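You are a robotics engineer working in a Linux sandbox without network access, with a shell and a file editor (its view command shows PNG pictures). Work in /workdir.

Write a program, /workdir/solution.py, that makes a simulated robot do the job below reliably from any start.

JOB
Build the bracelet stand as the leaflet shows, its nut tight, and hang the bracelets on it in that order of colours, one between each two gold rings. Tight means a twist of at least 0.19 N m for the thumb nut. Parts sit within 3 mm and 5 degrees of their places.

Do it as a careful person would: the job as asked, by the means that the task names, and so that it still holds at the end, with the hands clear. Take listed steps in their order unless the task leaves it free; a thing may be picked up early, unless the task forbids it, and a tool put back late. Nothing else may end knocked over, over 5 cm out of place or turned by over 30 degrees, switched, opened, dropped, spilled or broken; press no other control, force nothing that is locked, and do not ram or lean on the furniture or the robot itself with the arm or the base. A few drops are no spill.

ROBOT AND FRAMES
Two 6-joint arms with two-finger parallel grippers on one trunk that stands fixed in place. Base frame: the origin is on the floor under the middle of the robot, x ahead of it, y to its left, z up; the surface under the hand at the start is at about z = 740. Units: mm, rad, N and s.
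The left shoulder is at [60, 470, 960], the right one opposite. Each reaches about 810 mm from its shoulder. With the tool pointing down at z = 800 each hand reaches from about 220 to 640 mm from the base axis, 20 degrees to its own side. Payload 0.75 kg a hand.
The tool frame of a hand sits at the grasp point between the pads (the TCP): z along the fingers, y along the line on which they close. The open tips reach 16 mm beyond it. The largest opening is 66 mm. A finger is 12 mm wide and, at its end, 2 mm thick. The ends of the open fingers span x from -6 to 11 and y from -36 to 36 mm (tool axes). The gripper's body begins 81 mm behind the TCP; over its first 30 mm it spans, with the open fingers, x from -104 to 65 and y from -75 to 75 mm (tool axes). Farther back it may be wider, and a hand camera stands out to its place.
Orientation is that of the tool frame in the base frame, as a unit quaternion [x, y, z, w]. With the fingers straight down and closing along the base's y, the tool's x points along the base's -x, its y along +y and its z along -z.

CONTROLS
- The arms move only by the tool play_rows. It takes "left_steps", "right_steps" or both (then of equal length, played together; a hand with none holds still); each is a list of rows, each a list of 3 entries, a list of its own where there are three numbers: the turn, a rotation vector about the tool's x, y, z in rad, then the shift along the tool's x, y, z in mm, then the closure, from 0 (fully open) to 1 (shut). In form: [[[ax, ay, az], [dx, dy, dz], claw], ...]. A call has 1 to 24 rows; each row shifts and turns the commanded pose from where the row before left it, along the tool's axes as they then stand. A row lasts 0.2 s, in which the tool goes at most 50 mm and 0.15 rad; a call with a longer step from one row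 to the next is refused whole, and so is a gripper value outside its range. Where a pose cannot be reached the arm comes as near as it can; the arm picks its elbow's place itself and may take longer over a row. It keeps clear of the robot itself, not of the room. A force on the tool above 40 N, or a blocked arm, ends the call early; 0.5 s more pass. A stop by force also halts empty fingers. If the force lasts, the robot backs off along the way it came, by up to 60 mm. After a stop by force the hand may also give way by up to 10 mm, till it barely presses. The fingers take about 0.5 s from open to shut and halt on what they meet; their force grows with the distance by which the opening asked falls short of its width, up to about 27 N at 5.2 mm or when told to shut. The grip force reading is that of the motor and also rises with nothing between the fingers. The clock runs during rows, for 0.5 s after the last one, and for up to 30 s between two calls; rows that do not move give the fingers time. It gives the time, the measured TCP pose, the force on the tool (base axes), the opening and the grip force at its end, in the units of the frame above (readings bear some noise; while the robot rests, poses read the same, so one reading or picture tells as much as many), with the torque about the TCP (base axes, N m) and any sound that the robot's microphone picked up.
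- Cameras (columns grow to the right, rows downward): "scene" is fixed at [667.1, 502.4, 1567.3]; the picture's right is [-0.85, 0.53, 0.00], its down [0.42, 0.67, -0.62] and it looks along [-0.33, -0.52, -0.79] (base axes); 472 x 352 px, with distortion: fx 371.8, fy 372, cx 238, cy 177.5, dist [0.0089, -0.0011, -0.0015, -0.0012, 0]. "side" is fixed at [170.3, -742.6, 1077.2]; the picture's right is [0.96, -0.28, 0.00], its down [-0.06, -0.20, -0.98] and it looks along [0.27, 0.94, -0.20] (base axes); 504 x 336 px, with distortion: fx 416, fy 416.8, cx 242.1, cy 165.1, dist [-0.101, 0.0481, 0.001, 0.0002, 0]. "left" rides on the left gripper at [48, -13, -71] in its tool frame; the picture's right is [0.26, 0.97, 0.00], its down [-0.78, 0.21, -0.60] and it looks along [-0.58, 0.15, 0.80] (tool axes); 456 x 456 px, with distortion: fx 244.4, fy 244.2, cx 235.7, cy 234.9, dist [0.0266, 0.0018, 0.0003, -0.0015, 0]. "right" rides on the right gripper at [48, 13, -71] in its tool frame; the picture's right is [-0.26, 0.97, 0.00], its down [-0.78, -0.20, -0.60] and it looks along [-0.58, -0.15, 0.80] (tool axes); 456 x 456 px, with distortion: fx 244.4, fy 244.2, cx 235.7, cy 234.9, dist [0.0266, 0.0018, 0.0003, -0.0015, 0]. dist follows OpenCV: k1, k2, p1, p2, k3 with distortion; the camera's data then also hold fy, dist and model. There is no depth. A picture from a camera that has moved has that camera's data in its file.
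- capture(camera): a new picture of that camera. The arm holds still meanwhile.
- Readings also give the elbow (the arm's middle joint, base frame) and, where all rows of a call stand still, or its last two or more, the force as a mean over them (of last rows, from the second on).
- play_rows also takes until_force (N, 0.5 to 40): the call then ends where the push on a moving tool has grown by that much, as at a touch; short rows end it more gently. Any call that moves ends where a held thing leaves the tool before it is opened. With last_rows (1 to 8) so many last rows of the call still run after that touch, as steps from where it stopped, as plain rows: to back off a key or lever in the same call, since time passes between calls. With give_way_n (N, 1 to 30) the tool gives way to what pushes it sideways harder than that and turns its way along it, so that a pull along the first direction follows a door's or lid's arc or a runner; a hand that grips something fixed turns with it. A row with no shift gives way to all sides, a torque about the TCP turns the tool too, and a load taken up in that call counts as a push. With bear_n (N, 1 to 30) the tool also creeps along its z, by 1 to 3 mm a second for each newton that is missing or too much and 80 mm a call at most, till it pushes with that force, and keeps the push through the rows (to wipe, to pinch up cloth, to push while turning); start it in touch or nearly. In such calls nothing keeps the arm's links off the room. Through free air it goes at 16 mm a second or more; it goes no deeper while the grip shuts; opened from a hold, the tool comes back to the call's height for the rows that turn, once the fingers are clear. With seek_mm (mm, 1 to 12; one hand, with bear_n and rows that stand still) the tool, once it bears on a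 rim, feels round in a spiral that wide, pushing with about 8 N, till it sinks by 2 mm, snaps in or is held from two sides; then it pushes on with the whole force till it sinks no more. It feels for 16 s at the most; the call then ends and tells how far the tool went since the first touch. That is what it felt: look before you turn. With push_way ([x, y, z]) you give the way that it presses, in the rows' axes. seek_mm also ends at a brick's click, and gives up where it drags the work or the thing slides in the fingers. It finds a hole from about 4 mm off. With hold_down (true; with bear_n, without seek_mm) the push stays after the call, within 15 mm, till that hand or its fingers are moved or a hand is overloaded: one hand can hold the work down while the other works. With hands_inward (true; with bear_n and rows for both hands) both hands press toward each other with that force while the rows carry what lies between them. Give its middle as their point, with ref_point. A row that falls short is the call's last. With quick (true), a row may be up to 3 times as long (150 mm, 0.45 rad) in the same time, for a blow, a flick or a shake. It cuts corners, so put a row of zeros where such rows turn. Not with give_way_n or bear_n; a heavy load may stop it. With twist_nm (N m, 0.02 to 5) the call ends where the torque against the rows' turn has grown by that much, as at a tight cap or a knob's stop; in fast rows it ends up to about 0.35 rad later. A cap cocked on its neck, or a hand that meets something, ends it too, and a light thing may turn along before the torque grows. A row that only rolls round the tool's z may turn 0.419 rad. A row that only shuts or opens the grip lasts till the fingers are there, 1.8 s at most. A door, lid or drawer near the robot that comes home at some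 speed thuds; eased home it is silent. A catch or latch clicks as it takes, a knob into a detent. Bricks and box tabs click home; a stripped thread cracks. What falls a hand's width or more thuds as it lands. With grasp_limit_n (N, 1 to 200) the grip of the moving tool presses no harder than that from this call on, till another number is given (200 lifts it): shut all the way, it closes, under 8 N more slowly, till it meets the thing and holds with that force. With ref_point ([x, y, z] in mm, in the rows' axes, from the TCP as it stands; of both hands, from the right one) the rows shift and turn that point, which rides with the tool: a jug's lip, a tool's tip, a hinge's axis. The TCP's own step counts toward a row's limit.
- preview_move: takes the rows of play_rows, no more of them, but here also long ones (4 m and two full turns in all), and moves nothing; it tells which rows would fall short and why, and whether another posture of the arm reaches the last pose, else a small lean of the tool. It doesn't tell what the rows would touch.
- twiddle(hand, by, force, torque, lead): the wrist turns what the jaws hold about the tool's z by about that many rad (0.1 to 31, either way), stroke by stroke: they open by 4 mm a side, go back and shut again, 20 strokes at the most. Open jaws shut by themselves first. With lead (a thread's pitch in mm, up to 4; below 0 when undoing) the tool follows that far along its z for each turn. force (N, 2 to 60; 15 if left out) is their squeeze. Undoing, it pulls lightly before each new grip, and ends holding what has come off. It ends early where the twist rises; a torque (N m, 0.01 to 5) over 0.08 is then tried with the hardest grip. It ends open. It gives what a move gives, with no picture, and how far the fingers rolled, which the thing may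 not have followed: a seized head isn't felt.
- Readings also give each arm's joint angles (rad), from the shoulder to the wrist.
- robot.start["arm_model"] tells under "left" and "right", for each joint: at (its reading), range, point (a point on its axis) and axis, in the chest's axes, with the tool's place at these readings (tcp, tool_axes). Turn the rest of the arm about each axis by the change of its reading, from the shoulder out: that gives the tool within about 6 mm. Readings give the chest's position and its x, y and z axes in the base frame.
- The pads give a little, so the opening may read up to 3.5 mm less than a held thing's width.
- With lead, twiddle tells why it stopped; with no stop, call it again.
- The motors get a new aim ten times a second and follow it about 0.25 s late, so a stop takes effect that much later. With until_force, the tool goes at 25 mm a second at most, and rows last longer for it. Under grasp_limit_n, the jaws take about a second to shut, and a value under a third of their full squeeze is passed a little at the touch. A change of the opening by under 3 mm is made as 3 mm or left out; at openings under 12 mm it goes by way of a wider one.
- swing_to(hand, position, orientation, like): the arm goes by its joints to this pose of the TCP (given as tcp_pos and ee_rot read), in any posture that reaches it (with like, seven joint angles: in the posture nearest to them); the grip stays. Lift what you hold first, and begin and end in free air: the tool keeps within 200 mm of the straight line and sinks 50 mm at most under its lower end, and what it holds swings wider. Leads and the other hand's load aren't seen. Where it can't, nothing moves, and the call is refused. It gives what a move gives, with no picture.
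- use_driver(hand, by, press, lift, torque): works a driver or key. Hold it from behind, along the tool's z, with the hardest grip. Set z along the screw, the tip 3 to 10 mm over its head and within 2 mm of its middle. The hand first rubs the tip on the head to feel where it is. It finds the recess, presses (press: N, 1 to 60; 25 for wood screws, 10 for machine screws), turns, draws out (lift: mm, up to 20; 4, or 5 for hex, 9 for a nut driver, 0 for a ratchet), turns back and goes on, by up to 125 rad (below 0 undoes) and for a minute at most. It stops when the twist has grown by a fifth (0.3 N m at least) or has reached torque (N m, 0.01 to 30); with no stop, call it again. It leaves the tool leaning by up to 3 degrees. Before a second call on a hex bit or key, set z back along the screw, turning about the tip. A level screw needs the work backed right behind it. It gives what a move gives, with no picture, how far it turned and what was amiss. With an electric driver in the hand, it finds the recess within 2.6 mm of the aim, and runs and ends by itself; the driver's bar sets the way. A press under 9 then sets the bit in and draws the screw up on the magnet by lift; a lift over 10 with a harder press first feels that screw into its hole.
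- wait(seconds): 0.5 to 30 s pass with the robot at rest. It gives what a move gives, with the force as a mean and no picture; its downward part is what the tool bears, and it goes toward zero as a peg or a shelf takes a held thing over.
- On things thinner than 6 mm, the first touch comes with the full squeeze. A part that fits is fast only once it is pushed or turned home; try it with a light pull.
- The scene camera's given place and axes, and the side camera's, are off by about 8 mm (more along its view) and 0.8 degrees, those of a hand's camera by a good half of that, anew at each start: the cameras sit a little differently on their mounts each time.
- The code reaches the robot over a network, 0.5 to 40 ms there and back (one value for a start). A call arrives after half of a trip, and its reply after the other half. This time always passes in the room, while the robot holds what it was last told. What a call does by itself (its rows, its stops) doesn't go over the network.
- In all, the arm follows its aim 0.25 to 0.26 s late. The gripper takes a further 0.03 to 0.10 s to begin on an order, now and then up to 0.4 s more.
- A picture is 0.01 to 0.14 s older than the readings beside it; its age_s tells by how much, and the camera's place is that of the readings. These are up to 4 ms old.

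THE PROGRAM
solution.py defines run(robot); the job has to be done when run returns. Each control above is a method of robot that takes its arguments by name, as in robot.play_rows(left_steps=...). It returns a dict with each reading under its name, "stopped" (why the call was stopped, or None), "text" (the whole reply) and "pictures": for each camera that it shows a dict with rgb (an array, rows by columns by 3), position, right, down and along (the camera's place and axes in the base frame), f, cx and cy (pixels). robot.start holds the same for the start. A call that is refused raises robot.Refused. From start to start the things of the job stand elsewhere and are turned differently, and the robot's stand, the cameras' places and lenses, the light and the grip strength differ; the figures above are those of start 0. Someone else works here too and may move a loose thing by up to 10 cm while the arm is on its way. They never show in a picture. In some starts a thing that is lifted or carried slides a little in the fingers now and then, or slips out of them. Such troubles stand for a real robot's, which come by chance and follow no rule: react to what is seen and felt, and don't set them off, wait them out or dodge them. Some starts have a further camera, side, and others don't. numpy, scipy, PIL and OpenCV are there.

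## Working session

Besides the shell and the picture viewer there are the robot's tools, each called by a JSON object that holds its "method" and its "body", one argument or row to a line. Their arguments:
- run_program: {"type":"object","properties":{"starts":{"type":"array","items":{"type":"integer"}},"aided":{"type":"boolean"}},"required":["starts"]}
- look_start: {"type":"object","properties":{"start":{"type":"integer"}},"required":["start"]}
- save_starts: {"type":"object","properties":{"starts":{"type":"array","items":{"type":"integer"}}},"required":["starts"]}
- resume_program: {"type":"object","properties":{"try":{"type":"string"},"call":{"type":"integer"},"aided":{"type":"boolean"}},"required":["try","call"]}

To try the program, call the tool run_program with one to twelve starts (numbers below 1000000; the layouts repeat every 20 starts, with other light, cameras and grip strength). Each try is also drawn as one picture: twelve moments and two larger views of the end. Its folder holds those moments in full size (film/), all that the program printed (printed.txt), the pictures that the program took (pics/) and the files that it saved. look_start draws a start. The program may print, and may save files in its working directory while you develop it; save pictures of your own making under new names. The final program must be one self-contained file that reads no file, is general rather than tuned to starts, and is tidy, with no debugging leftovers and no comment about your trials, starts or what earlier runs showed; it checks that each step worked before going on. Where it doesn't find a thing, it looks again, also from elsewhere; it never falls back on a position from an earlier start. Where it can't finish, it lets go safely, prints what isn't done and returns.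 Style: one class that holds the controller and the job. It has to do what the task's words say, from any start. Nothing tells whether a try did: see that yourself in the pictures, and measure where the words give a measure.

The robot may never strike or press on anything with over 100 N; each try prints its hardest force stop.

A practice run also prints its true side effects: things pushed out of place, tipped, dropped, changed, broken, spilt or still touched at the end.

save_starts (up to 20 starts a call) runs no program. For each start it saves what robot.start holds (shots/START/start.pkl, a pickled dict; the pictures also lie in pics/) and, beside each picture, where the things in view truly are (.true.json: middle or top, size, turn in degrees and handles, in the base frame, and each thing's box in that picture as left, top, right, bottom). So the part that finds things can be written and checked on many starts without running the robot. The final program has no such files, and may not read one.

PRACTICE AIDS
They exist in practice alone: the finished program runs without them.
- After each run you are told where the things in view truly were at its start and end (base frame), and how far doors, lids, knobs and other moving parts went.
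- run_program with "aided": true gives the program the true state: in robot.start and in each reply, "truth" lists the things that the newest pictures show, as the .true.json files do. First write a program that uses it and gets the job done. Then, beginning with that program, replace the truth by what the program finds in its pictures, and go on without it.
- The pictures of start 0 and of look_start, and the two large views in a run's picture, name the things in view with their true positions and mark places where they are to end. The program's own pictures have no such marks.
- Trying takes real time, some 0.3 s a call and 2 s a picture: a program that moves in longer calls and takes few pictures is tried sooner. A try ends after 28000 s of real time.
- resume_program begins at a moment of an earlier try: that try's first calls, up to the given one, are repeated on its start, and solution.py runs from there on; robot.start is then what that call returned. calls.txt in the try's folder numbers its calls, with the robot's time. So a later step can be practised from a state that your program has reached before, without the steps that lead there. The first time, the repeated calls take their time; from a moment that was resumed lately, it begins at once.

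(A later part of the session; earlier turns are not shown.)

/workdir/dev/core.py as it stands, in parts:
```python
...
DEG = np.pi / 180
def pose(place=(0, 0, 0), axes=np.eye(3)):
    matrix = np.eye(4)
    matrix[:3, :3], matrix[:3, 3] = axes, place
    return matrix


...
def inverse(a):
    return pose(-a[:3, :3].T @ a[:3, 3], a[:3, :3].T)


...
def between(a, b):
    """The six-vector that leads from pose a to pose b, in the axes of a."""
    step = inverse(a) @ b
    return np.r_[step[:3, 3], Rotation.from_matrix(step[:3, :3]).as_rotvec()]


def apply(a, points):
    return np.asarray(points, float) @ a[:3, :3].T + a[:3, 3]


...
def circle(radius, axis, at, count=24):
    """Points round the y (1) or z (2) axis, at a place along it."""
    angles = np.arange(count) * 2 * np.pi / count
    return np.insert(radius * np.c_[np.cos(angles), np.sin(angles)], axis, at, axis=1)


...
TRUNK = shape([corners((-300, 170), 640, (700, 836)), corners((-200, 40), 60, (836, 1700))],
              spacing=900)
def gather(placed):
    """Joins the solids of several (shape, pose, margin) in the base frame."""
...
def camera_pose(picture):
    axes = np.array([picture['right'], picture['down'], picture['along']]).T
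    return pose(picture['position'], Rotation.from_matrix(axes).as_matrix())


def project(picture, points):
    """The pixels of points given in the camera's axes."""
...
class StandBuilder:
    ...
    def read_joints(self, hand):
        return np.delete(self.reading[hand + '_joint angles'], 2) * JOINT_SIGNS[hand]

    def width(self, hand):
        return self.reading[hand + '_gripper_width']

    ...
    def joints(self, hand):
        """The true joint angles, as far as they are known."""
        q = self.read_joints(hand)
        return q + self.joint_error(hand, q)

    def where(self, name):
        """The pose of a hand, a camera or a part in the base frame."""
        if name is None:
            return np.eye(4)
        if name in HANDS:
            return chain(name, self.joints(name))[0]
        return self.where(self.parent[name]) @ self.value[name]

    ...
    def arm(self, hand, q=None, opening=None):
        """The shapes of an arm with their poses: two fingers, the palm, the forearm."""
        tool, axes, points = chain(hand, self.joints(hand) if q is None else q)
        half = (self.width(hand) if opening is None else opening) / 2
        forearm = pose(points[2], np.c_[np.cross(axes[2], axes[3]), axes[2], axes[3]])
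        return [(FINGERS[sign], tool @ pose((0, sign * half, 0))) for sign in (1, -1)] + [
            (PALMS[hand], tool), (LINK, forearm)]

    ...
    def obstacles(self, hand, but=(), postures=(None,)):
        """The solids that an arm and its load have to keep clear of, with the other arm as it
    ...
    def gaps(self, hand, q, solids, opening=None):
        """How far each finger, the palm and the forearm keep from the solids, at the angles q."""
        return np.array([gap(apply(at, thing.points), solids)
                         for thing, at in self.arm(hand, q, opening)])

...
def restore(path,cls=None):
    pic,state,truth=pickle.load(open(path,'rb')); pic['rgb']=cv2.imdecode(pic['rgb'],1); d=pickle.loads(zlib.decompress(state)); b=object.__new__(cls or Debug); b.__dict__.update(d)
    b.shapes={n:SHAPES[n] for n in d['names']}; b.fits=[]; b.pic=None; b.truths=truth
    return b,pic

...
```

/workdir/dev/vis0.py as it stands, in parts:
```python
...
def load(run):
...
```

```bash
cd /workdir && grep -v "  pic\|  move\|TEXT" runs/059_start91/log.txt | cut -c1-230
```

```text
[   0.0] FOUND board [441.04, 25.35, 751.99, -0.05, 0.04, -0.01] [(3.84, [0.74], [380.0, -50.0, 752.0], [0.0, 0.0, 1.0]), (3.84, [0.73], [530.0, 100.0, 752.0], [0.0, 0.0, 1.0])]
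[  20.6] FOUND sleeve [-7.65, 289.33, 7.97, -0.08, -0.12, 166.79] [(2.21, [0.66], [-5.0, 287.0, 8.0], [0.0, 0.0, 1.0]), (2.19, [0.65], [-5.0, 287.0, 8.0], [0.0, 0.0, 1.0])]
[  20.6] NOT FOUND nut  [(1.38, [0.63], [110.0, 225.0, 8.0], [0.0, 0.0, 1.0]), (1.35, [0.62], [101.0, 225.0, 8.0], [0.0, 0.0, 1.0])]
[  27.4] NOT FOUND nut  []
[  31.9] FOUND nut [111.42, 224.17, 8.01, 0.05, -0.08, -0.85] [(1.33, [0.55], [110.0, 225.0, 8.0], [0.0, 0.0, 1.0]), (1.32, [0.54], [119.0, 225.0, 8.0], [0.0, 0.0, 1.0])]
[  36.6] HUES [226.   0. 141.  50. 272.  31.]
[  36.6] MARK board call 15
[  36.6] PICK post right 11.6 [ 0.1  8.8 -4.7] [103.0, -210.0, 2.0, 0.0, 0.0, 0.0]
[  65.3] TURN post right 14.4 width 17.2
[  76.6] OBSERVER [438.6  60.  872.1] [ 6.6 -2.5 -7.1]
[  93.1] HOVER post [-1.82, -1.26, 2.4, -0.13, 0.19, 0.04]
[  98.0] PECK post [0.59, 0.89, -3.21, 0.2, 0.36, -0.65]
[ 100.7] SEAT post [0.09, 0.88, -20.21, 0.04, 0.09, -0.25]
[ 105.4] LEFT post [-0.25, 0.04, -20.46, -0.07, 0.08, -0.02]
[ 105.4] MARK post call 71
[ 121.3] NOT FOUND sleeve  [(1.19, [0.43], [-8.0, 287.0, 8.0], [0.0, 0.0, 1.0]), (1.14, [0.42], [-8.0, 278.0, 8.0], [0.0, 0.0, 1.0])]
[ 125.4] FOUND sleeve [-7.97, 288.01, 7.95, 0.02, -0.09, 77.2] [(2.13, [0.64], [-8.0, 287.0, 8.0], [0.0, 0.0, 1.0]), (1.99, [0.61], [-8.0, 287.0, 8.0], [0.0, 0.0, 1.0])]
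[ 125.4] PICK sleeve left 11.7 [-1.8 -7.7 -6.2] [-7.97, 288.01, 7.95, 0.02, -0.09, 77.2]
[ 154.0] TURN sleeve left 10.6 width 31.3
[ 175.8] OBSERVER [515.7 -57.4 929.7] [-0.3  9.  -4.4]
[ 187.0] HOVER sleeve [0.62, -0.23, 146.78, 0.02, 0.07, -179.42]
[ 192.0] PECK sleeve [-0.32, 0.07, 139.15, 0.44, -0.3, 179.23]
[ 204.3] SEAT sleeve [-0.07, -0.48, 28.48, 0.36, -0.57, -179.62]
[ 209.8] LEFT sleeve [-0.09, -0.64, 27.94, -0.62, 0.14, 179.9]
[ 209.8] MARK sleeve call 139
[ 209.8] PICK bar left 9.5 [ 5.3 -0.1 -8.5] [-105.0, 0.0, 28.0, 0.0, 0.0, 0.0]
[ 237.0] TROUBLE bar stopped in row 6 (left hand): the force on the tool passed its limit at 40 N (the readings are from after the stop); the commanded pose is now the measured one ['mount:1942', 'lower:1919', 'bring:1902', 'fetch
[ 237.0] MARK trouble_bar1 call 151
[ 249.9] PICK bar left 9.5 [ 5.3 -0.1 -8.5] [-105.06, -0.02, 27.97, -0.04, 0.25, -0.01]
[ 270.1] TROUBLE bar stopped in row 7 (left hand): the force on the tool passed its limit at 40 N (the readings are from after the stop); the commanded pose is now the measured one ['mount:1942', 'lower:1919', 'bring:1902', 'fetch
[ 270.1] MARK trouble_bar2 call 167
[ 283.0] PICK bar left 6.3 [ 5.2 -0.1 -8.5] [-104.95, -0.14, 27.95, -0.03, 0.32, -0.02]
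[ 302.5] TROUBLE bar stopped in row 6 (left hand): the force on the tool passed its limit at 40 N (the readings are from after the stop); the commanded pose is now the measured one ['mount:1942', 'lower:1919', 'bring:1902', 'fetch
[ 302.5] MARK trouble_bar3 call 183
[ 315.3] PICK bar left 9.3 [ 5.2 -0.1 -8.5] [-104.93, -0.19, 27.97, -0.03, 0.34, -0.02]
[ 337.2] TROUBLE bar stopped in row 6 (left hand): the force on the tool passed its limit at 40 N (the readings are from after the stop); the commanded pose is now the measured one ['mount:1942', 'lower:1919', 'bring:1902', 'fetch
[ 337.2] MARK trouble_bar4 call 201
[ 350.0] PICK bar right 3.0 [ 6.4 -0.1 -7.7] [-104.91, -0.25, 27.99, -0.02, 0.37, -0.02]
[ 372.1] TURN bar right 14.5 width 38.9
[ 384.7] OBSERVER [368.2  78.9 948.8] [ 8.5 -3.3 -4. ]
[ 391.4] HOVER bar [-0.61, -0.39, 196.7, 0.06, -0.16, 0.06]
[ 396.4] PECK bar [-0.35, 0.31, 184.12, -0.8, 0.85, 0.39]
[ 403.1] SEAT bar [-0.62, -0.09, 156.18, 0.44, 0.15, 0.44]
[ 408.0] LEFT bar [-0.32, 0.14, 156.01, 0.29, 0.58, 0.51]
[ 408.0] MARK bar call 251
[ 423.9] FOUND nut [112.22, 225.2, 7.95, 0.07, 0.02, -2.17] [(1.55, [0.51], [119.0, 225.0, 8.0], [0.0, 0.0, 1.0]), (1.54, [0.5], [110.0, 225.0, 8.0], [0.0, 0.0, 1.0])]
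[ 423.9] PICK nut left 12.5 [-0.4 -7.4 -6.7] [112.22, 225.2, 7.95, 0.07, 0.02, -2.17]
[ 447.3] TURN nut left 15.1 width 24.2
[ 466.9] OBSERVER [468.5 -44.2 972.9] [ 5.2  8.5 -0.5]
[ 478.6] HOVER nut [0.77, -1.0, 41.92, -0.51, 0.22, 59.91]
[ 483.6] PECK nut [-0.45, 0.0, 33.96, -0.25, -0.64, 59.96]
[ 492.7] LEFT nut [-0.1, -0.3, 33.23, -1.22, 1.01, -12.08]
[ 492.7] STROKE left 25 -90 50
[ 500.9] OBSERVER [427.2 -97.4 958. ] [ 5.3  8.3 -1.9]
[ 533.6] stroke False 0 33.37 -0.05 0.36 ('true', [-87.0, -90.0, -90.0, -90.0])
[ 554.8] stroke False 0 33.12 -0.17 0.35 ('true', [158.0, -90.0, -90.0, -90.0])
[ 576.4] stroke False 0 32.82 -0.5 0.34 ('true', [43.0, -91.0, -90.0, -90.0])
[ 599.3] stroke False 0 32.54 -0.13 0.34 ('true', [-72.0, -90.0, -90.0, -90.0])
[ 621.4] stroke False 0 32.17 -0.08 0.34 ('true', [173.0, -90.0, -90.0, -90.0])
[ 643.8] stroke False 0 31.81 -0.41 0.33 ('true', [59.0, -91.0, -90.0, -90.0])
[ 665.5] stroke False 0 31.63 0.15 -0.19 ('true', [-57.0, -90.0, -90.0, -90.0])
[ 683.8] stroke False 0 31.38 -1.02 -0.22 ('true', [-158.0, -93.0, -90.0, -90.0])
[ 705.3] stroke False 0 31.1 -0.36 -0.23 ('true', [87.0, -91.0, -90.0, -90.0])
[ 727.2] stroke False 0 30.81 0.05 -0.22 ('true', [-31.0, -90.0, -90.0, -90.0])
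[ 748.6] stroke False 0 30.42 -0.54 -0.25 ('true', [-144.0, -92.0, -90.0, -90.0])
[ 769.5] stroke False 0 30.16 0.5 -0.23 ('true', [102.0, -89.0, -90.0, -90.0])
[ 791.0] stroke False 0 29.72 0.12 -0.24 ('true', [-6.0, -90.0, -90.0, -90.0])
[ 812.2] stroke False 0 29.42 1.07 -0.2 ('true', [-115.0, -87.0, -90.0, -90.0])
[ 833.1] stroke False 0 29.2 0.97 -0.18 ('true', [138.0, -87.0, -90.0, -90.0])
[ 851.2] stroke False 0 28.92 0.44 -0.18 ('true', [32.0, -89.0, -90.0, -90.0])
[ 873.1] stroke False 0 28.67 0.86 -0.16 ('true', [-79.0, -88.0, -90.0, -90.0])
[ 893.0] stroke False 0 28.43 0.43 -0.17 ('true', [170.0, -89.0, -92.0, -92.0])
[ 911.2] stroke False 1 28.01 -2.02 -0.23 ('true', [60.0, -95.0, -92.0, -92.0])
[ 926.5] stroke False 2 27.82 -2.15 -0.28 ('true', [1.0, -95.0, -92.0, -92.0])
[ 944.5] stroke True 3 27.74 -1.77 -0.31 ('true', [-30.0, -95.0, -92.0, -92.0])
[ 962.9] stroke False 4 27.74 -2.09 -0.36 ('true', [-30.0, -95.0, -92.0, -92.0])
[ 977.9] stroke False 5 27.8 -2.12 -0.38 ('true', [-31.0, -95.0, -92.0, -92.0])
[ 995.8] stroke False 6 27.78 -1.86 -0.43 ('true', [-59.0, -95.0, -93.0, -93.0])
[1010.4] stroke False 7 27.8 -2.49 -0.46 ('true', [-86.0, -96.0, -93.0, -93.0])
[1025.1] stroke False 8 27.78 -2.74 -0.49 ('true', [-87.0, -96.0, -93.0, -93.0])
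[1043.2] stroke False 9 27.73 -2.74 -0.53 ('true', [-87.0, -96.0, -93.0, -93.0])
[1059.6] stroke False 10 27.76 -2.9 -0.58 ('true', [-88.0, -97.0, -93.0, -93.0])
[1074.5] stroke True 11 27.8 -2.69 -0.61 ('true', [-87.0, -96.0, -93.0, -93.0])
[1074.5] ASKEW 6.08 [-7.0, 4.57, 135.14, -1.71, -2.3, -5.68] ('true', [-87.0, -96.0, -93.0, -93.0])
[1097.8] ASKEW 2.82 [-2.02, 0.12, 134.81, -0.02, -0.44, -3.59] ('true', [-85.0, -94.0, -91.0, -93.0])
[1116.5] ASKEW 2.91 [-1.81, 0.29, 134.84, -0.03, -0.29, -3.85] ('true', [-85.0, -95.0, -92.0, -93.0])
[1137.3] MARK nut call 695
[1137.3] PICK green left -5.5 [ 7.  -0.  -7.1] [-8.0, 245.0, 40.0, -0.0, 9.0, -0.0]
[1169.9] TURN green left -inf width 7.0
[1179.7] OVER green 13.1 1 [-0.1  9.9  1.5]
[1204.6] TURN green right 12.0 width 8.3
[1237.2] HUNG green True [ 0.3 -0.4  0.3] [0.0, -0.2] -3.78 ('true', [490.0, -4.0, 905.0], 175.0, 90, -94.0)
[1237.2] MARK green call 746
[1237.2] PICK yellow right -5.5 [ 7.  -0.  -7.1] [-8.0, -145.0, 40.0, -0.0, 9.0, -0.0]
[1261.3] TURN yellow right -inf width 8.3
[1269.5] OVER yellow 11.7 1 [-0.  -9.   4.4]
[1296.9] TURN yellow left 12.6 width 8.4
[1339.6] HUNG yellow True [-0.2 -0.   0.8] [-0.1, 0.0] -0.91 ('true', [496.0, 74.0, 905.0], 176.0, 90, -94.0)
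[1339.6] MARK yellow call 800
[1339.6] PICK blue left -5.5 [ 7.  -0.  -7.1] [-8.0, 145.0, 40.0, 0.0, 9.0, -0.0]
[1356.2] TURN blue left -inf width 8.3
[1364.1] OVER blue 13.1 1 [-0.3  9.9  1.6]
[1388.7] TURN blue right 12.4 width 8.3
[1421.9] HUNG blue True [-0.8 -0.1  1.1] [-0.2, 0.1] -1.59 ('true', [488.0, -35.0, 905.0], 175.0, 90, -94.0)
[1421.9] MARK blue call 843
[1421.9] PICK orange right -5.5 [ 7.  -0.  -7.1] [-8.0, -245.0, 40.0, 0.0, 9.0, -0.0]
[1444.3] TURN orange right -inf width 8.3
[1452.4] OVER orange 11.7 1 [ 0.1 -8.9  4.5]
[1478.0] TURN orange left 13.9 width 8.5
[1516.1] HUNG orange True [-0.7  0.4  0.5] [-0.1, -0.0] -0.79 ('true', [498.0, 107.0, 905.0], 177.0, 90, -95.0)
[1516.1] MARK orange call 894
[1516.1] PICK purple right 13.4 [ 8.9 -0.  -4.6] [-8.0, -195.0, 40.0, 0.0, 9.0, -0.0]
[1547.6] TURN purple right 10.8 width 8.3
[1565.1] HUNG purple True [-0.1  1.3 -0.1] [-0.0, -0.9] -3.07 ('true', [483.0, -67.0, 904.0], -6.0, 90, -95.0)
[1565.1] MARK purple call 923
[1565.1] PICK red left 12.3 [ 8.9 -0.  -4.6] [-8.0, 195.0, 40.0, 0.0, 9.0, -0.0]
[1594.1] TURN red left 11.9 width 8.5
[1615.5] HUNG red True [-0.1  0.8  1. ] [0.1, 0.2] -1.21 ('true', [501.0, 140.0, 905.0], -4.0, 90, -95.0)
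[1615.5] MARK red call 951
[1630.9] CHECK [0.18, -0.42, 135.17, 0.32, 0.05, -1.47] [([0.3, -0.1, 0.1], [-1.2, 0.3]), ([0.6, -0.4, 0.1], [-0.2, 0.1]), ([0.4, 0.4, 0.1], [-0.7, -0.0]), ([0.1, 0.1, 0.1], [-0.1, -0.0]), ([-1.2, 0.7, -0.1], [-1.5, -0.2]), ([0.3,
[1630.9] STROKE left 25 -90 50
[1640.3] OBSERVER [ 481.5 -101.   971.4] [ 1.1  8.7 -4.9]
[1650.1] ASKEW 1.54 [0.67, -0.59, 134.84, 0.1, 0.36, -2.17] ('true', [-86.0, -95.0, -92.0, -93.0])
[1664.7] ASKEW 0.98 [0.32, -0.63, 134.87, 0.13, 0.23, -1.41] ('true', [-84.0, -94.0, -91.0, -93.0])
[1678.2] ASKEW 1.42 [0.61, -1.15, 135.32, 0.34, 0.27, -1.87] ('true', [-85.0, -95.0, -92.0, -93.0])
[1703.2] CHECK [0.52, -0.23, 135.21, 0.17, 0.04, -0.89] [([0.2, 0.0, 0.1], [-1.1, 0.2]), ([0.8, -0.5, 0.1], [-0.2, 0.1]), ([0.7, 0.7, -0.0], [-0.9, -0.1]), ([0.1, -0.1, 0.1], [-0.1, -0.0]), ([-1.2, 0.9, -0.0], [-1.6, -0.1]), ([0.3
[1703.2] MARK foot call 1029
```

```bash
cd /workdir && cat dev/pv.py; python dev/pv.py 059_start91 3 600 79 80 81; sed -n 195,300p src/a_geometry.py
```

```text
import sys,cv2,numpy as np,glob
run=glob.glob('/workdir/runs/%s_*'%sys.argv[1])[0] if '_' not in sys.argv[1] else '/workdir/runs/'+sys.argv[1]
cols=int(sys.argv[2]); size=int(sys.argv[3]); ims=[]
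for n in sys.argv[4:]:
    im=cv2.imread('%s/o%03d.jpg'%(run,int(n))); im=cv2.resize(im,(size,size),interpolation=cv2.INTER_AREA)
    cv2.putText(im,n,(size-45,size-8),0,.6,(0,255,255),2); ims.append(im)
while len(ims)%cols: ims.append(ims[0]*0)
cv2.imwrite('/workdir/v/a.png',np.vstack([np.hstack(ims[i:i+cols]) for i in range(0,len(ims),cols)]))
def corners(x, y, z):
    """The corners of a box. Each extent is a pair of limits or a half width."""
    return np.array(list(product(*[e if np.ndim(e) else (-e, e) for e in (x, y, z)])), float)


def box_edges(x, y, z, bottom=True):
    c = corners(x, y, z)
    return [(c[i], c[i | bit]) for i in range(8) for bit in (1, 2, 4)
            if not i & bit and (bottom or (i | bit) & 1)]


def outline(points):
    return list(zip(points, np.roll(points, -1, axis=0)))


def rectangle(x, y, z):
    return outline(corners(x, y, (z, z))[[0, 2, 6, 4]])


def circle(radius, axis, at, count=24):
    """Points round the y (1) or z (2) axis, at a place along it."""
    angles = np.arange(count) * 2 * np.pi / count
    return np.insert(radius * np.c_[np.cos(angles), np.sin(angles)], axis, at, axis=1)


def drum(radius, axis, start, end):
    """The corners of a prism that stands for a cylinder."""
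    return np.vstack([circle(radius, axis, start, 12), circle(radius, axis, end, 12)])


def around(centre, half):
    return centre - half, centre + half


def skin(points, spacing):
    """Points on the surface of the convex hull of points."""
    found = [points]
    for triangle in points[ConvexHull(points).simplices]:
        n = int(norm(triangle - np.roll(triangle, 1, axis=0), axis=1).max() / spacing) + 1
        found.append(np.array([(i, j, n - i - j) for i in range(n + 1)
                               for j in range(n + 1 - i)]) @ triangle / n)
    found = np.vstack(found)
    return found[np.unique(np.round(found / spacing), axis=0, return_index=True)[1].tolist()
                 + list(range(len(points)))]


def shape(solids=(), edges=(), rods=(), beads=(), spacing=6):
    """A rigid thing: convex solids and beads that hide and collide, and what a camera sees of it.

    Edges are pairs of points; rods (two points and a radius) and beads show their outlines."""
    beads = np.reshape(beads, (-1, 3))
    planes = np.tile([0, 0, 0, -1e6], (len(solids) + len(beads), PLANES, 1))
    centres = [(points.min(0) + points.max(0)) / 2 for points in solids]
    for k, points in enumerate(solids):
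        faces = np.unique(ConvexHull(points).equations.round(4), axis=0)
        planes[k, :len(faces)] = faces
    radii = [norm(points - centre, axis=1).max() for points, centre in zip(solids, centres)]
    points = [skin(points, spacing) for points in solids]
    points += [beads + BEAD_RADIUS * way for way in np.r_[np.eye(3), -np.eye(3)]]
    points = np.vstack(points)
    return SimpleNamespace(planes=planes, centres=np.array(centres + list(beads)),
                           radii=np.array(radii + [BEAD_RADIUS] * len(beads)),
                           size=norm(np.ptp(points, axis=0)),
                           middle=(points.min(0) + points.max(0)) / 2,
                           points=points, edges=np.reshape(edges, (-1, 2, 3)),
                           rods=[(np.array(a), np.array(b), r) for a, b, r in rods], beads=beads)


def lookalikes(thing):
    """The turns about a shape's middle that leave its bounding box as it is."""
    extent = np.ptp(thing.points, axis=0)
    return [pose(thing.middle, axes) @ pose(-thing.middle)
            for axes in Rotation.create_group('O').as_matrix()
            if np.allclose(abs(axes) @ extent, extent, atol=1)]


# ---------------------------------------------------------------- the kit

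# The board's origin is on its mat, the foot's at the mouth of its hole, the post's at its lower
# end, and that of every other part in its middle. Foot, post and bar come in the board's holders,
# and the bracelets in the slots of its racks, where each stands on two of its beads.
TABLE = -12.
FOOT_HEIGHT, HOLE_DEPTH = 26., 20.
SHAFT_TOP, TENON_TOP, STUD_TOP = 135., 173., 185.
GOLD_RINGS = (23., 55., 87., 119.)
NUT_SEAT, HANGING = 28., -8.
RACK_X, RACK_TOP, RING_HEIGHT = -8., 28., 40.
SLOTS = [pose((RACK_X, y, RING_HEIGHT), turn(0, np.pi / BEADS, 0))
         for y in (145, 195, 245, -145, -195, -245)]
ON_BOARD = {'foot': (60, 0, FOOT_HEIGHT), 'post': (103, -210, 2), 'bar': (-105, 0, 28)}


def board_edge(x, y):
    """How far a place lies beyond the board's edge."""
    return np.maximum(abs(x) - 140, abs(y) - 290)


def resting_poses(x, y, half, yaws):
    """How a small square part may lie near a place, each way with its covariance: flat on the
    board, flat on the table, or leaning from the board's edge down to the table."""
    flat, leaning = spread((3, 5, 0.3), (0.3, 0.3, 7)), spread((1.5, 5, 0.7), (3, 3, 7))
    beyond = board_edge(x, y)
    outward = np.array([np.sign(x), 0, 0] if beyond == abs(x) - 140 else [0, np.sign(y), 0])
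    edge = pose((x, y, 0) - beyond * outward, np.c_[outward, np.cross(UP, outward), UP])
    for yaw in yaws:
        reach = half * (abs(np.cos(yaw * DEG)) + abs(np.sin(yaw * DEG)))
```

View /workdir/v/a.png

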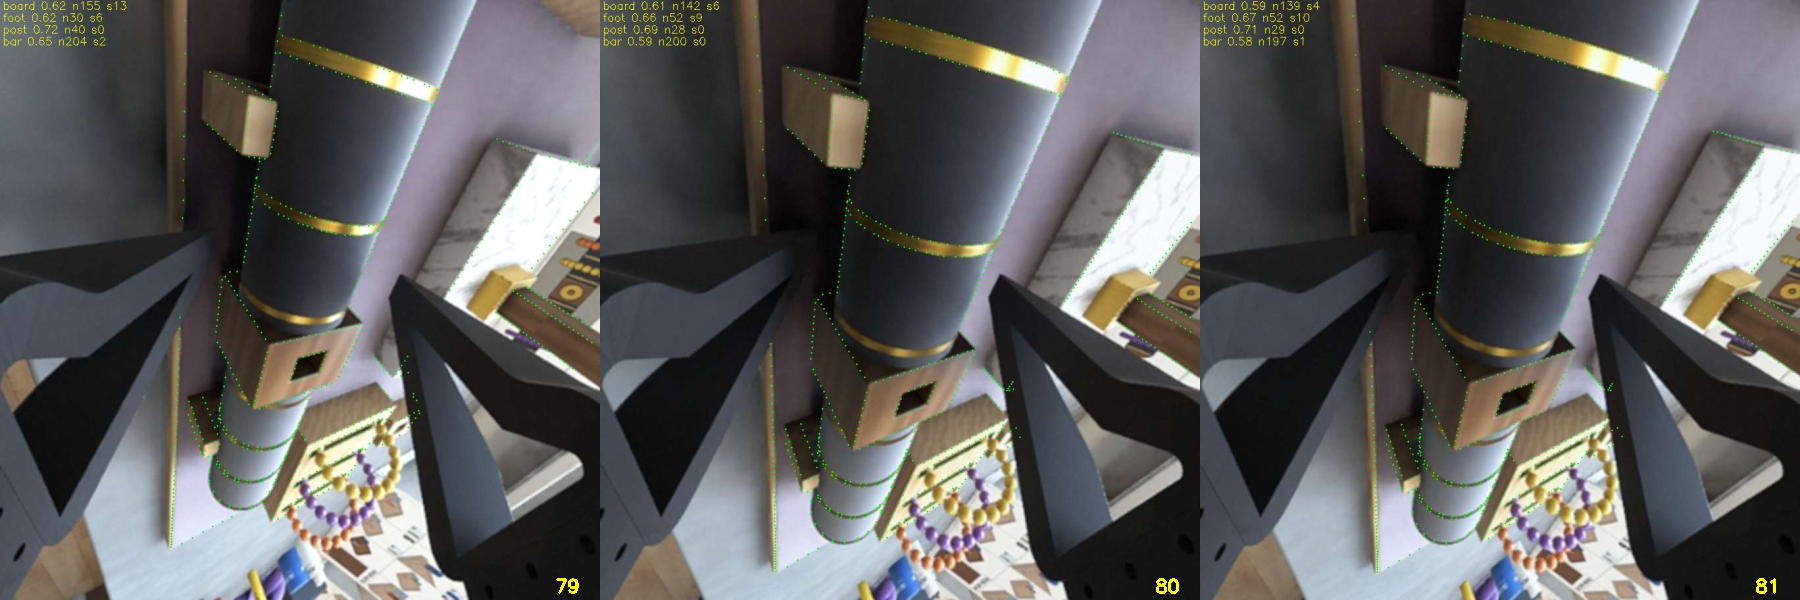

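```bash
cd /workdir && sed -n 300,431p src/a_geometry.py; sed -n 446,518p src/a_geometry.py
```

```text
        reach = half * (abs(np.cos(yaw * DEG)) + abs(np.sin(yaw * DEG)))
        ways = [(-out, 8, 0) for out in range(3, 300, 9)]
        ways += [(reach + out, 8 + TABLE, 0) for out in range(3, 300, 9)]
        ways += [(-TABLE / np.tan(tilt) - reach * np.cos(tilt) + 8 * np.sin(tilt),
                  TABLE + reach * np.sin(tilt) + 8 * np.cos(tilt), tilt)
                 for tilt in np.array([19, 25, 32, 40]) * DEG]
        for out, z, tilt in ways:
            if abs(out - beyond) < 12:
                axes, doubt = adjoint(spun(-yaw)), leaning if tilt else flat
                yield edge @ pose((out, 0, z), turn(0, tilt, 0)) @ spun(yaw), axes @ doubt @ axes.T


def board_shape():
    blocks = [(around(RACK_X, 47), around(195 * s, 70), (0, RACK_TOP)) for s in (1, -1)]
    blocks += [(around(103, 25), around(-210, 25), (0, 22))]
    blocks += [(around(-105 + 24.5 * a, 3.5), around(71 * b, 6), (0, 30))
               for a, b in product((1, -1), repeat=2)]
    edges = rectangle(138, 287.5, 0)
    edges += [edge for block in blocks for edge in box_edges(*block, bottom=False)]
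    edges += [edge for slot in SLOTS
              for edge in rectangle(around(RACK_X, 39.3), around(slot[1, 3], 5.9), RACK_TOP)]
    blocks += [(around(-105, 20), around(y, 8), (0, 7)) for y in (-71, 0, 71)]
    return shape([corners(*block) for block in blocks + [(140, 290, (TABLE, 0))]], edges,
                 spacing=40)


def bar_shape():
    bands = [s * y + side for s, y, side in product((1, -1), GOLD_RINGS[1:], (1.4, -1.4))]
    edges = box_edges(20, 17, 20) + rectangle(6.65, 6.65, 20) + rectangle(6.65, 6.65, -20)
    edges += [edge for y in bands for edge in outline(circle(20.4, 1, y, 20))]
    return shape([corners(20, 17, 20), drum(20, 1, 17, 128), drum(20, 1, -128, -17)], edges,
                 [((0, 26 * s, 0), (0, 116 * s, 0), 20) for s in (1, -1)], spacing=8)


def sleeve_shape():
    walls = [(16, (9.6, 16), 8), (16, (-16, -9.6), 8), ((9.6, 16), 16, 8), ((-16, -9.6), 16, 8)]
    return shape([corners(*wall) for wall in walls],
                 box_edges(16, 16, 8) + rectangle(9.6, 9.6, 8) + rectangle(9.6, 9.6, -8))


def post_shape():
    shaft, tenon = (9, 9, (0, SHAFT_TOP)), (6, 6, (SHAFT_TOP, TENON_TOP))
    edges = box_edges(*shaft) + box_edges(*tenon, bottom=False)
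    edges += outline(circle(2.8, 2, STUD_TOP, 6))
    return shape([corners(*shaft), corners(*tenon), drum(3, 2, TENON_TOP, STUD_TOP)], edges,
                 [((0, 0, TENON_TOP), (0, 0, STUD_TOP), 3)])


def nut_shape():
    rims = ((13.2, 8, 16), (13.2, -3, 16), (8.5, -8, 12), (3, 8, 8), (3, -8, 8))
    return shape([drum(13.2, 2, -3, 8), drum(8.5, 2, -8, -3)],
                 [edge for r, z, count in rims for edge in outline(circle(r, 2, z, count))],
                 [((0, 0, -3), (0, 0, 8), 13.3), ((0, 0, -8), (0, 0, -3), 8.5)])


SHAPES = {
    'board': board_shape(),
    'foot': shape([corners(50, 80, (-FOOT_HEIGHT, 0))],
                  box_edges(50, 80, (-FOOT_HEIGHT, -0.3), bottom=False) + rectangle(9.65, 9.65, 0),
                  spacing=40),
    'post': post_shape(),
    'sleeve': sleeve_shape(),
    'bar': bar_shape(),
    'nut': nut_shape(),
}

GOLDEN = ('sleeve', 'nut')

# The leaflet's order, as each bracelet's place along the bar (to the left of the post).
BAYS = {'green': -39., 'yellow': 39., 'blue': -71., 'orange': 71., 'purple': -103., 'red': 103.}
HUES = {'green': 135, 'yellow': 50, 'blue': 225, 'orange': 25, 'purple': 270, 'red': 0}
SHAPES.update(dict.fromkeys(BAYS, shape(beads=circle(RING_RADIUS, 1, 0, BEADS))))


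# ---------------------------------------------------------------- holds and courses

def pinching(place, *angles):
    """The tool pose whose fingertips meet at a place; the angles are those of tool_axes."""
    axes = tool_axes(*angles)
    return pose(place - axes @ PINCH, axes)


def hold(width, opening, cost, depth, *pinch):
    """A way to hold a part: the tool's pose in its axes, with the tips a depth beyond the pinch."""
    return SimpleNamespace(tool=pinching(*pinch) @ pose((0, 0, depth)),
                           width=width, opening=opening, cost=cost)


def spins(count):
    return [spun(360 * k / count) for k in range(count)]


def either_way_up(turns):
    return turns + [turned @ pose(axes=turn(0, np.pi, 0)) for turned in turns]


# The turns that leave each part as it is.
SYMMETRIES = {'post': spins(4), 'sleeve': either_way_up(spins(4)), 'bar': either_way_up(spins(2)),
              'nut': spins(24)}
SYMMETRIES.update(dict.fromkeys(BAYS, [pose(axes=turn(0, 2 * np.pi * k / BEADS, 0)) @ spin
                                       for k in range(BEADS) for spin in spins(2)]))

# The holds that cost most are for parts that have fallen over.
HOLDS = {
    'post': [hold(25, 45, abs(pitch - 62) / 5, 3, (0, 0, 62), 45, pitch) for pitch in (62, 52, 72)]
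    + [hold(18, opening, 3 + (z - 62) / 10 + abs(pitch - 68) / 6 + (40 - opening) / 4, 3,
            (0, 0, z), 0, pitch)
       for z in (62, 85, 115) for pitch in (62, 75, 90, 115, 45) for opening in (40, 27)],
    'sleeve': [hold(32, opening, abs(pitch - 52) / 8 + (52 - opening) / 4, 1, (0, 0, z), 0, pitch)
               for pitch in (52, 60, 44, 72, 84, 25, 0)
               for opening, z in ((52, 1), (42, 1), (40, 4))]
    + [hold(45, opening, 4 + abs(pitch - 52) / 8 + (62 - opening) / 4, 4, (0, 0, z), 45, pitch)
       for pitch in (52, 60, 72, 84, 38) for opening, z in ((62, 2), (54, 4))]
    + [hold(6.4, 17, 2, 0, (0, 12.8 * side, 3), 0, pitch) for pitch in (0, 15) for side in (1, -1)],
    'bar': [hold(40, 62 - (pitch - 32) / 2, (pitch - 32) / 4, 6, (0, 39 * side, 0), 0, pitch, roll)
            for pitch in (32, 40, 46) for side in (1, -1) for roll in (90, -90)],
    'nut': [hold(26, opening, abs(pitch - 48) / 8 + (44 - opening) / 4, 3, (0, 0, z), 0, pitch)
            for opening, z in ((44, 3), (36, 3), (33, 5.5))
            for pitch in (48, 56, 38, 70, 84, 29, 20, 0)]
    + [hold(26, 36, 8, 1, (0, 0, 2), 0, pitch) for pitch in (130, 150, 180)],
}
HOLDS.update(dict.fromkeys(BAYS, [hold(9.6, 30, 0, 4, (-RING_RADIUS, 0, 0), 0, 90)] + [
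    hold(9.6, 24, 12, depth, (-RING_RADIUS, 0, 0), yaw, pitch)
    for yaw in (60, 90, 115) for pitch, depth in ((90, 2), (60, 0.5), (120, 0.5))]))


def heights(*levels):
    return [pose((0, 0, z)) for z in levels]


# What each part goes onto, and the poses in that thing's axes through which it gets there.
ONTO = {'post': 'foot', 'sleeve': 'post', 'bar': 'post', 'nut': 'bar', **dict.fromkeys(BAYS, 'bar')}


# ---------------------------------------------------------------- keeping clear

def finger_shape(sign):
    """A finger with its pad at y = 0. It lies on the side of y that the sign tells."""
    points = np.array([(9, -0.1, 16), (9, 1.6, 16), (-1, -0.1, 16), (-1, 1.6, 16),
                       (19.1, 5.2, -35), (19.1, 24, -35), (-19.2, 4.9, -35), (-19.2, 24, -35),
                       (22, 7.5, -62), (22, 30, -52), (-27, 6.5, -55), (-27, 30, -55)])
    points[:, 1] *= sign
    knuckle = drum(9.5, 1, 5 * sign, 28 * sign) + (21, 0, -51.5)
    carriage = corners(21, sorted((6 * sign, 29 * sign)), (-81, -55))
    return shape([points[:8], points[4:], knuckle, carriage], points[[[0, 2], [1, 5], [2, 6]]],
                 spacing=4)


def palm_shape(side):
    blocks = [(22, 75, (-111, -81)), ((-66, -20), 18, (-130, -81)), ((-112, -62), 23, (-135, -95)),
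              (32, 32, (-225, -111)), ((20, 66), sorted((-2 * side, -27 * side)), (-92, -66))]
    return shape([corners(*block) for block in blocks], spacing=10)


FINGERS = {sign: finger_shape(sign) for sign in (1, -1)}
PALMS = {hand: palm_shape(SIDE[hand]) for hand in HANDS}
LINK = shape([drum(30, 2, 0, FOREARM)], spacing=25)

# What else there is to keep clear of. In the board's axes: the table, the wall, the row of leaflets
# and the neighbouring job. In the base frame: the robot's own beam and mast.
SURROUNDINGS = shape([corners((-195, 600), (-1500, 620), (TABLE - 60, TABLE)),
                      corners(900, (620, 700), (-300, 900)),
                      np.vstack([corners((195, 400), (-1500, 310), (TABLE, TABLE)),
                                 corners((250, 400), (-1500, 310), (260, 260))]),
                      corners((-195, 600), (-1500, -520), (TABLE, 120))], spacing=900)
TRUNK = shape([corners((-300, 170), 640, (700, 836)), corners((-200, 40), 60, (836, 1700))],
              spacing=900)


def gather(placed):
    """Joins the solids of several (shape, pose, margin) in the base frame."""
    planes = np.concatenate([thing.planes @ inverse(at) - (0, 0, 0, margin)
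                             for thing, at, margin in placed])
    centres = np.concatenate([apply(at, thing.centres) for thing, at, _ in placed])
    radii = np.concatenate([thing.radii + margin for thing, _, margin in placed])
    return planes, centres, radii


def hidden(eye, points, solids):
    """Which points cannot be seen from the eye."""
    planes, centres, radii = solids
    rays, to_centres = points - eye, centres - eye
    lengths = norm(rays, axis=1)
    along = np.clip(unit(rays) @ to_centres.T, 0, lengths[:, None] - 0.3)
    miss = (to_centres ** 2).sum(1) - 2 * along * (unit(rays) @ to_centres.T) + along ** 2
    ray, solid = np.nonzero(miss < radii ** 2)
    rate = np.einsum('nkc,nc->nk', planes[solid, :, :3], rays[ray]) + 1e-12
    crossing = -(planes[solid] @ np.r_[eye, 1]) / rate
    enters = np.where(rate < 0, crossing, 0).max(1, initial=0)
    leaves = np.where(rate > 0, crossing, 1).min(1, initial=1)
    return np.isin(np.arange(len(points)), ray[enters < leaves])


def gap(points, solids, limit=40.):
    """The least distance from the points to the solids, up to the limit."""
    planes, centres, radii = solids
    near = norm(np.clip(centres, points.min(0), points.max(0)) - centres, axis=1) < radii + limit
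    planes, centres, radii = planes[near], centres[near], radii[near]
    squares = (points ** 2).sum(1)[:, None] - 2 * points @ centres.T + (centres ** 2).sum(1)
    point, solid = np.nonzero(squares < (radii + limit) ** 2)
    flat = np.einsum('nkc,nc->nk', planes[solid, :, :3], points[point]) + planes[solid, :, 3]
    ball = np.sqrt(abs(squares[point, solid])) - radii[solid]
    return np.maximum(flat.max(1), ball).min(initial=limit)
```

```bash
cd /workdir && grep fingers runs/059_start91/log.txt | cut -c1-200; cat dev/xlib.py | head -40; cd dev && python - <<'E'
from core import *
b,pic=restore('/workdir/runs/059_start91/p081.pkl')
h='left'
q=b.joints(h); print('q',(q/DEG).round(1),'read',(b.read_joints(h)/DEG).round(1))
for but in [(),('bar',),('bar','board')]:
    print(but,b.gaps(h,q,b.obstacles(h,but=but)))
print('trunk',b.gaps(h,q,gather([(TRUNK,np.eye(4),0)])))
print('board',b.where('board')[:3,3],b.P('board',None),'tool in board',b.P(h,'board'),b.reading['left_force'],b.reading['left_moment'],b.reading['left_tcp_pos'],b.width(h))
im=cv2.resize(pic['rgb'],None,fx=3,fy=3,interpolation=cv2.INTER_CUBIC)
im=(255*(im/255.)**0.55).astype(np.uint8)
cam=b.where(pic['camera'])
for thing,at in b.arm(h)[:2]:
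    for e in thing.edges:
        P=np.linspace(e[0],e[1],20)
        for u in project(pic,apply(inverse(cam)@at,P))*3+1: cv2.circle(im,(int(u[0]),int(u[1])),1,(255,255,0),-1)
cv2.imwrite('/workdir/v/a.png',im[...,::-1])
st=pickle.load(open('/workdir/runs/059_start91/start.pkl','rb'))
m0=inverse(pose(st['left_tcp_pos'],Rotation.from_quat(st['left_ee_rot']).as_matrix()))@camera_pose(st['pictures']['left'])
print('mount change',between(m0,b.value['left camera'])/[1,1,1,DEG,DEG,DEG])
E
```

```text
import numpy as np, pickle, time
from scipy.spatial.transform import Rotation as Rot
def rotv(v): return Rot.from_rotvec(v).as_matrix()
def logr(R): return Rot.from_matrix(R).as_rotvec()
DOWN=np.diag([-1.,1.,-1.])
def ori(yaw=0,pitch=0,roll=0):
    """degrees; pitch leans the fingers forward (along yaw), roll about tool z"""
    return rotv([0,0,np.radians(yaw)])@rotv([0,-np.radians(pitch),0])@DOWN@rotv([0,0,np.radians(roll)])
class X:
    def __init__(s,robot):
        s.r=robot; s.last=robot.start; s.log=[]
        s.cmd={h:s.pose(h) for h in ('left','right')}
        s.grip={'left':0.,'right':0.}
        s.n=0
    def pose(s,h): return np.array(s.last[h+'_tcp_pos'],float),Rot.from_quat(s.last[h+'_ee_rot']).as_matrix()
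    def rec(s,r,tag=''):
        if 'left_tcp_pos' in r: s.last=r
        s.log.append((tag,r)); return r
    def rows(s,h,p,R,step=30,astep=0.12,hold=0,frm=None):
        p0,R0=frm or s.cmd[h]; p=np.array(p,float)
        w=logr(R0.T@R); n=int(max(1,np.ceil(np.linalg.norm(p-p0)/step),np.ceil(np.linalg.norm(w)/astep)))
        rows=[]
        for i in range(n):
            Ri=R0@rotv(w*i/n)
            rows.append([(w/n).tolist(),(Ri.T@(p-p0)/n).tolist(),s.grip[h]])
        rows+=[[[0,0,0],[0,0,0],s.grip[h]]]*hold
        return rows
    def go(s,h,p,R,step=30,astep=0.12,hold=0,**kw):
        rows=s.rows(h,p,R,step,astep,hold)
        for i in range(0,len(rows),24):
            r=s.rec(s.r.play_rows(**{h+'_steps':rows[i:i+24]},**kw),'go')
            if r['stopped']: print('STOPPED',r['stopped']); break
        s.cmd[h]=(np.array(p,float),R)
        pm,Rm=s.pose(h)
        print(h,'go',np.round(p,1),'err',np.round(pm-p,1),np.round(np.degrees(logr(Rm@R.T)),2),'F',r[h+'_force'],'t',r['clock'])
        return r
    def cap(s,c,tag=''):
        r=s.rec(s.r.capture(camera=c),'cap '+c+' '+tag); return r
    def save(s,name='log.pkl'):
        pickle.dump((s.r.start,s.log),open(name,'wb'))
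q [-68.8  36.2  98.6  46.9  42.6 -11.3] read [-68.6  36.1  99.4  47.6  40.3 -10.4]
() [11.6 10.2 31.3 40. ]
('bar',) [26.8 12.3 31.3 40. ]
('bar', 'board') [40.  19.7 31.3 40. ]
trunk [40.  40.  31.3 40. ]
board [438.7  26.4 743. ] [438.68, 26.37, 742.99, -0.23, 0.03, -0.29] tool in board [-114.31, 33.12, 43.23, 111.21, 107.39, 32.15] [-15.6, 17.0, 28.5] [0.82, 0.97, -0.27] [323.9, 58.4, 783.3] 62.2
mount change [ 1.6 -5.8 -5.2 -0.8  0.  -0.2]
```

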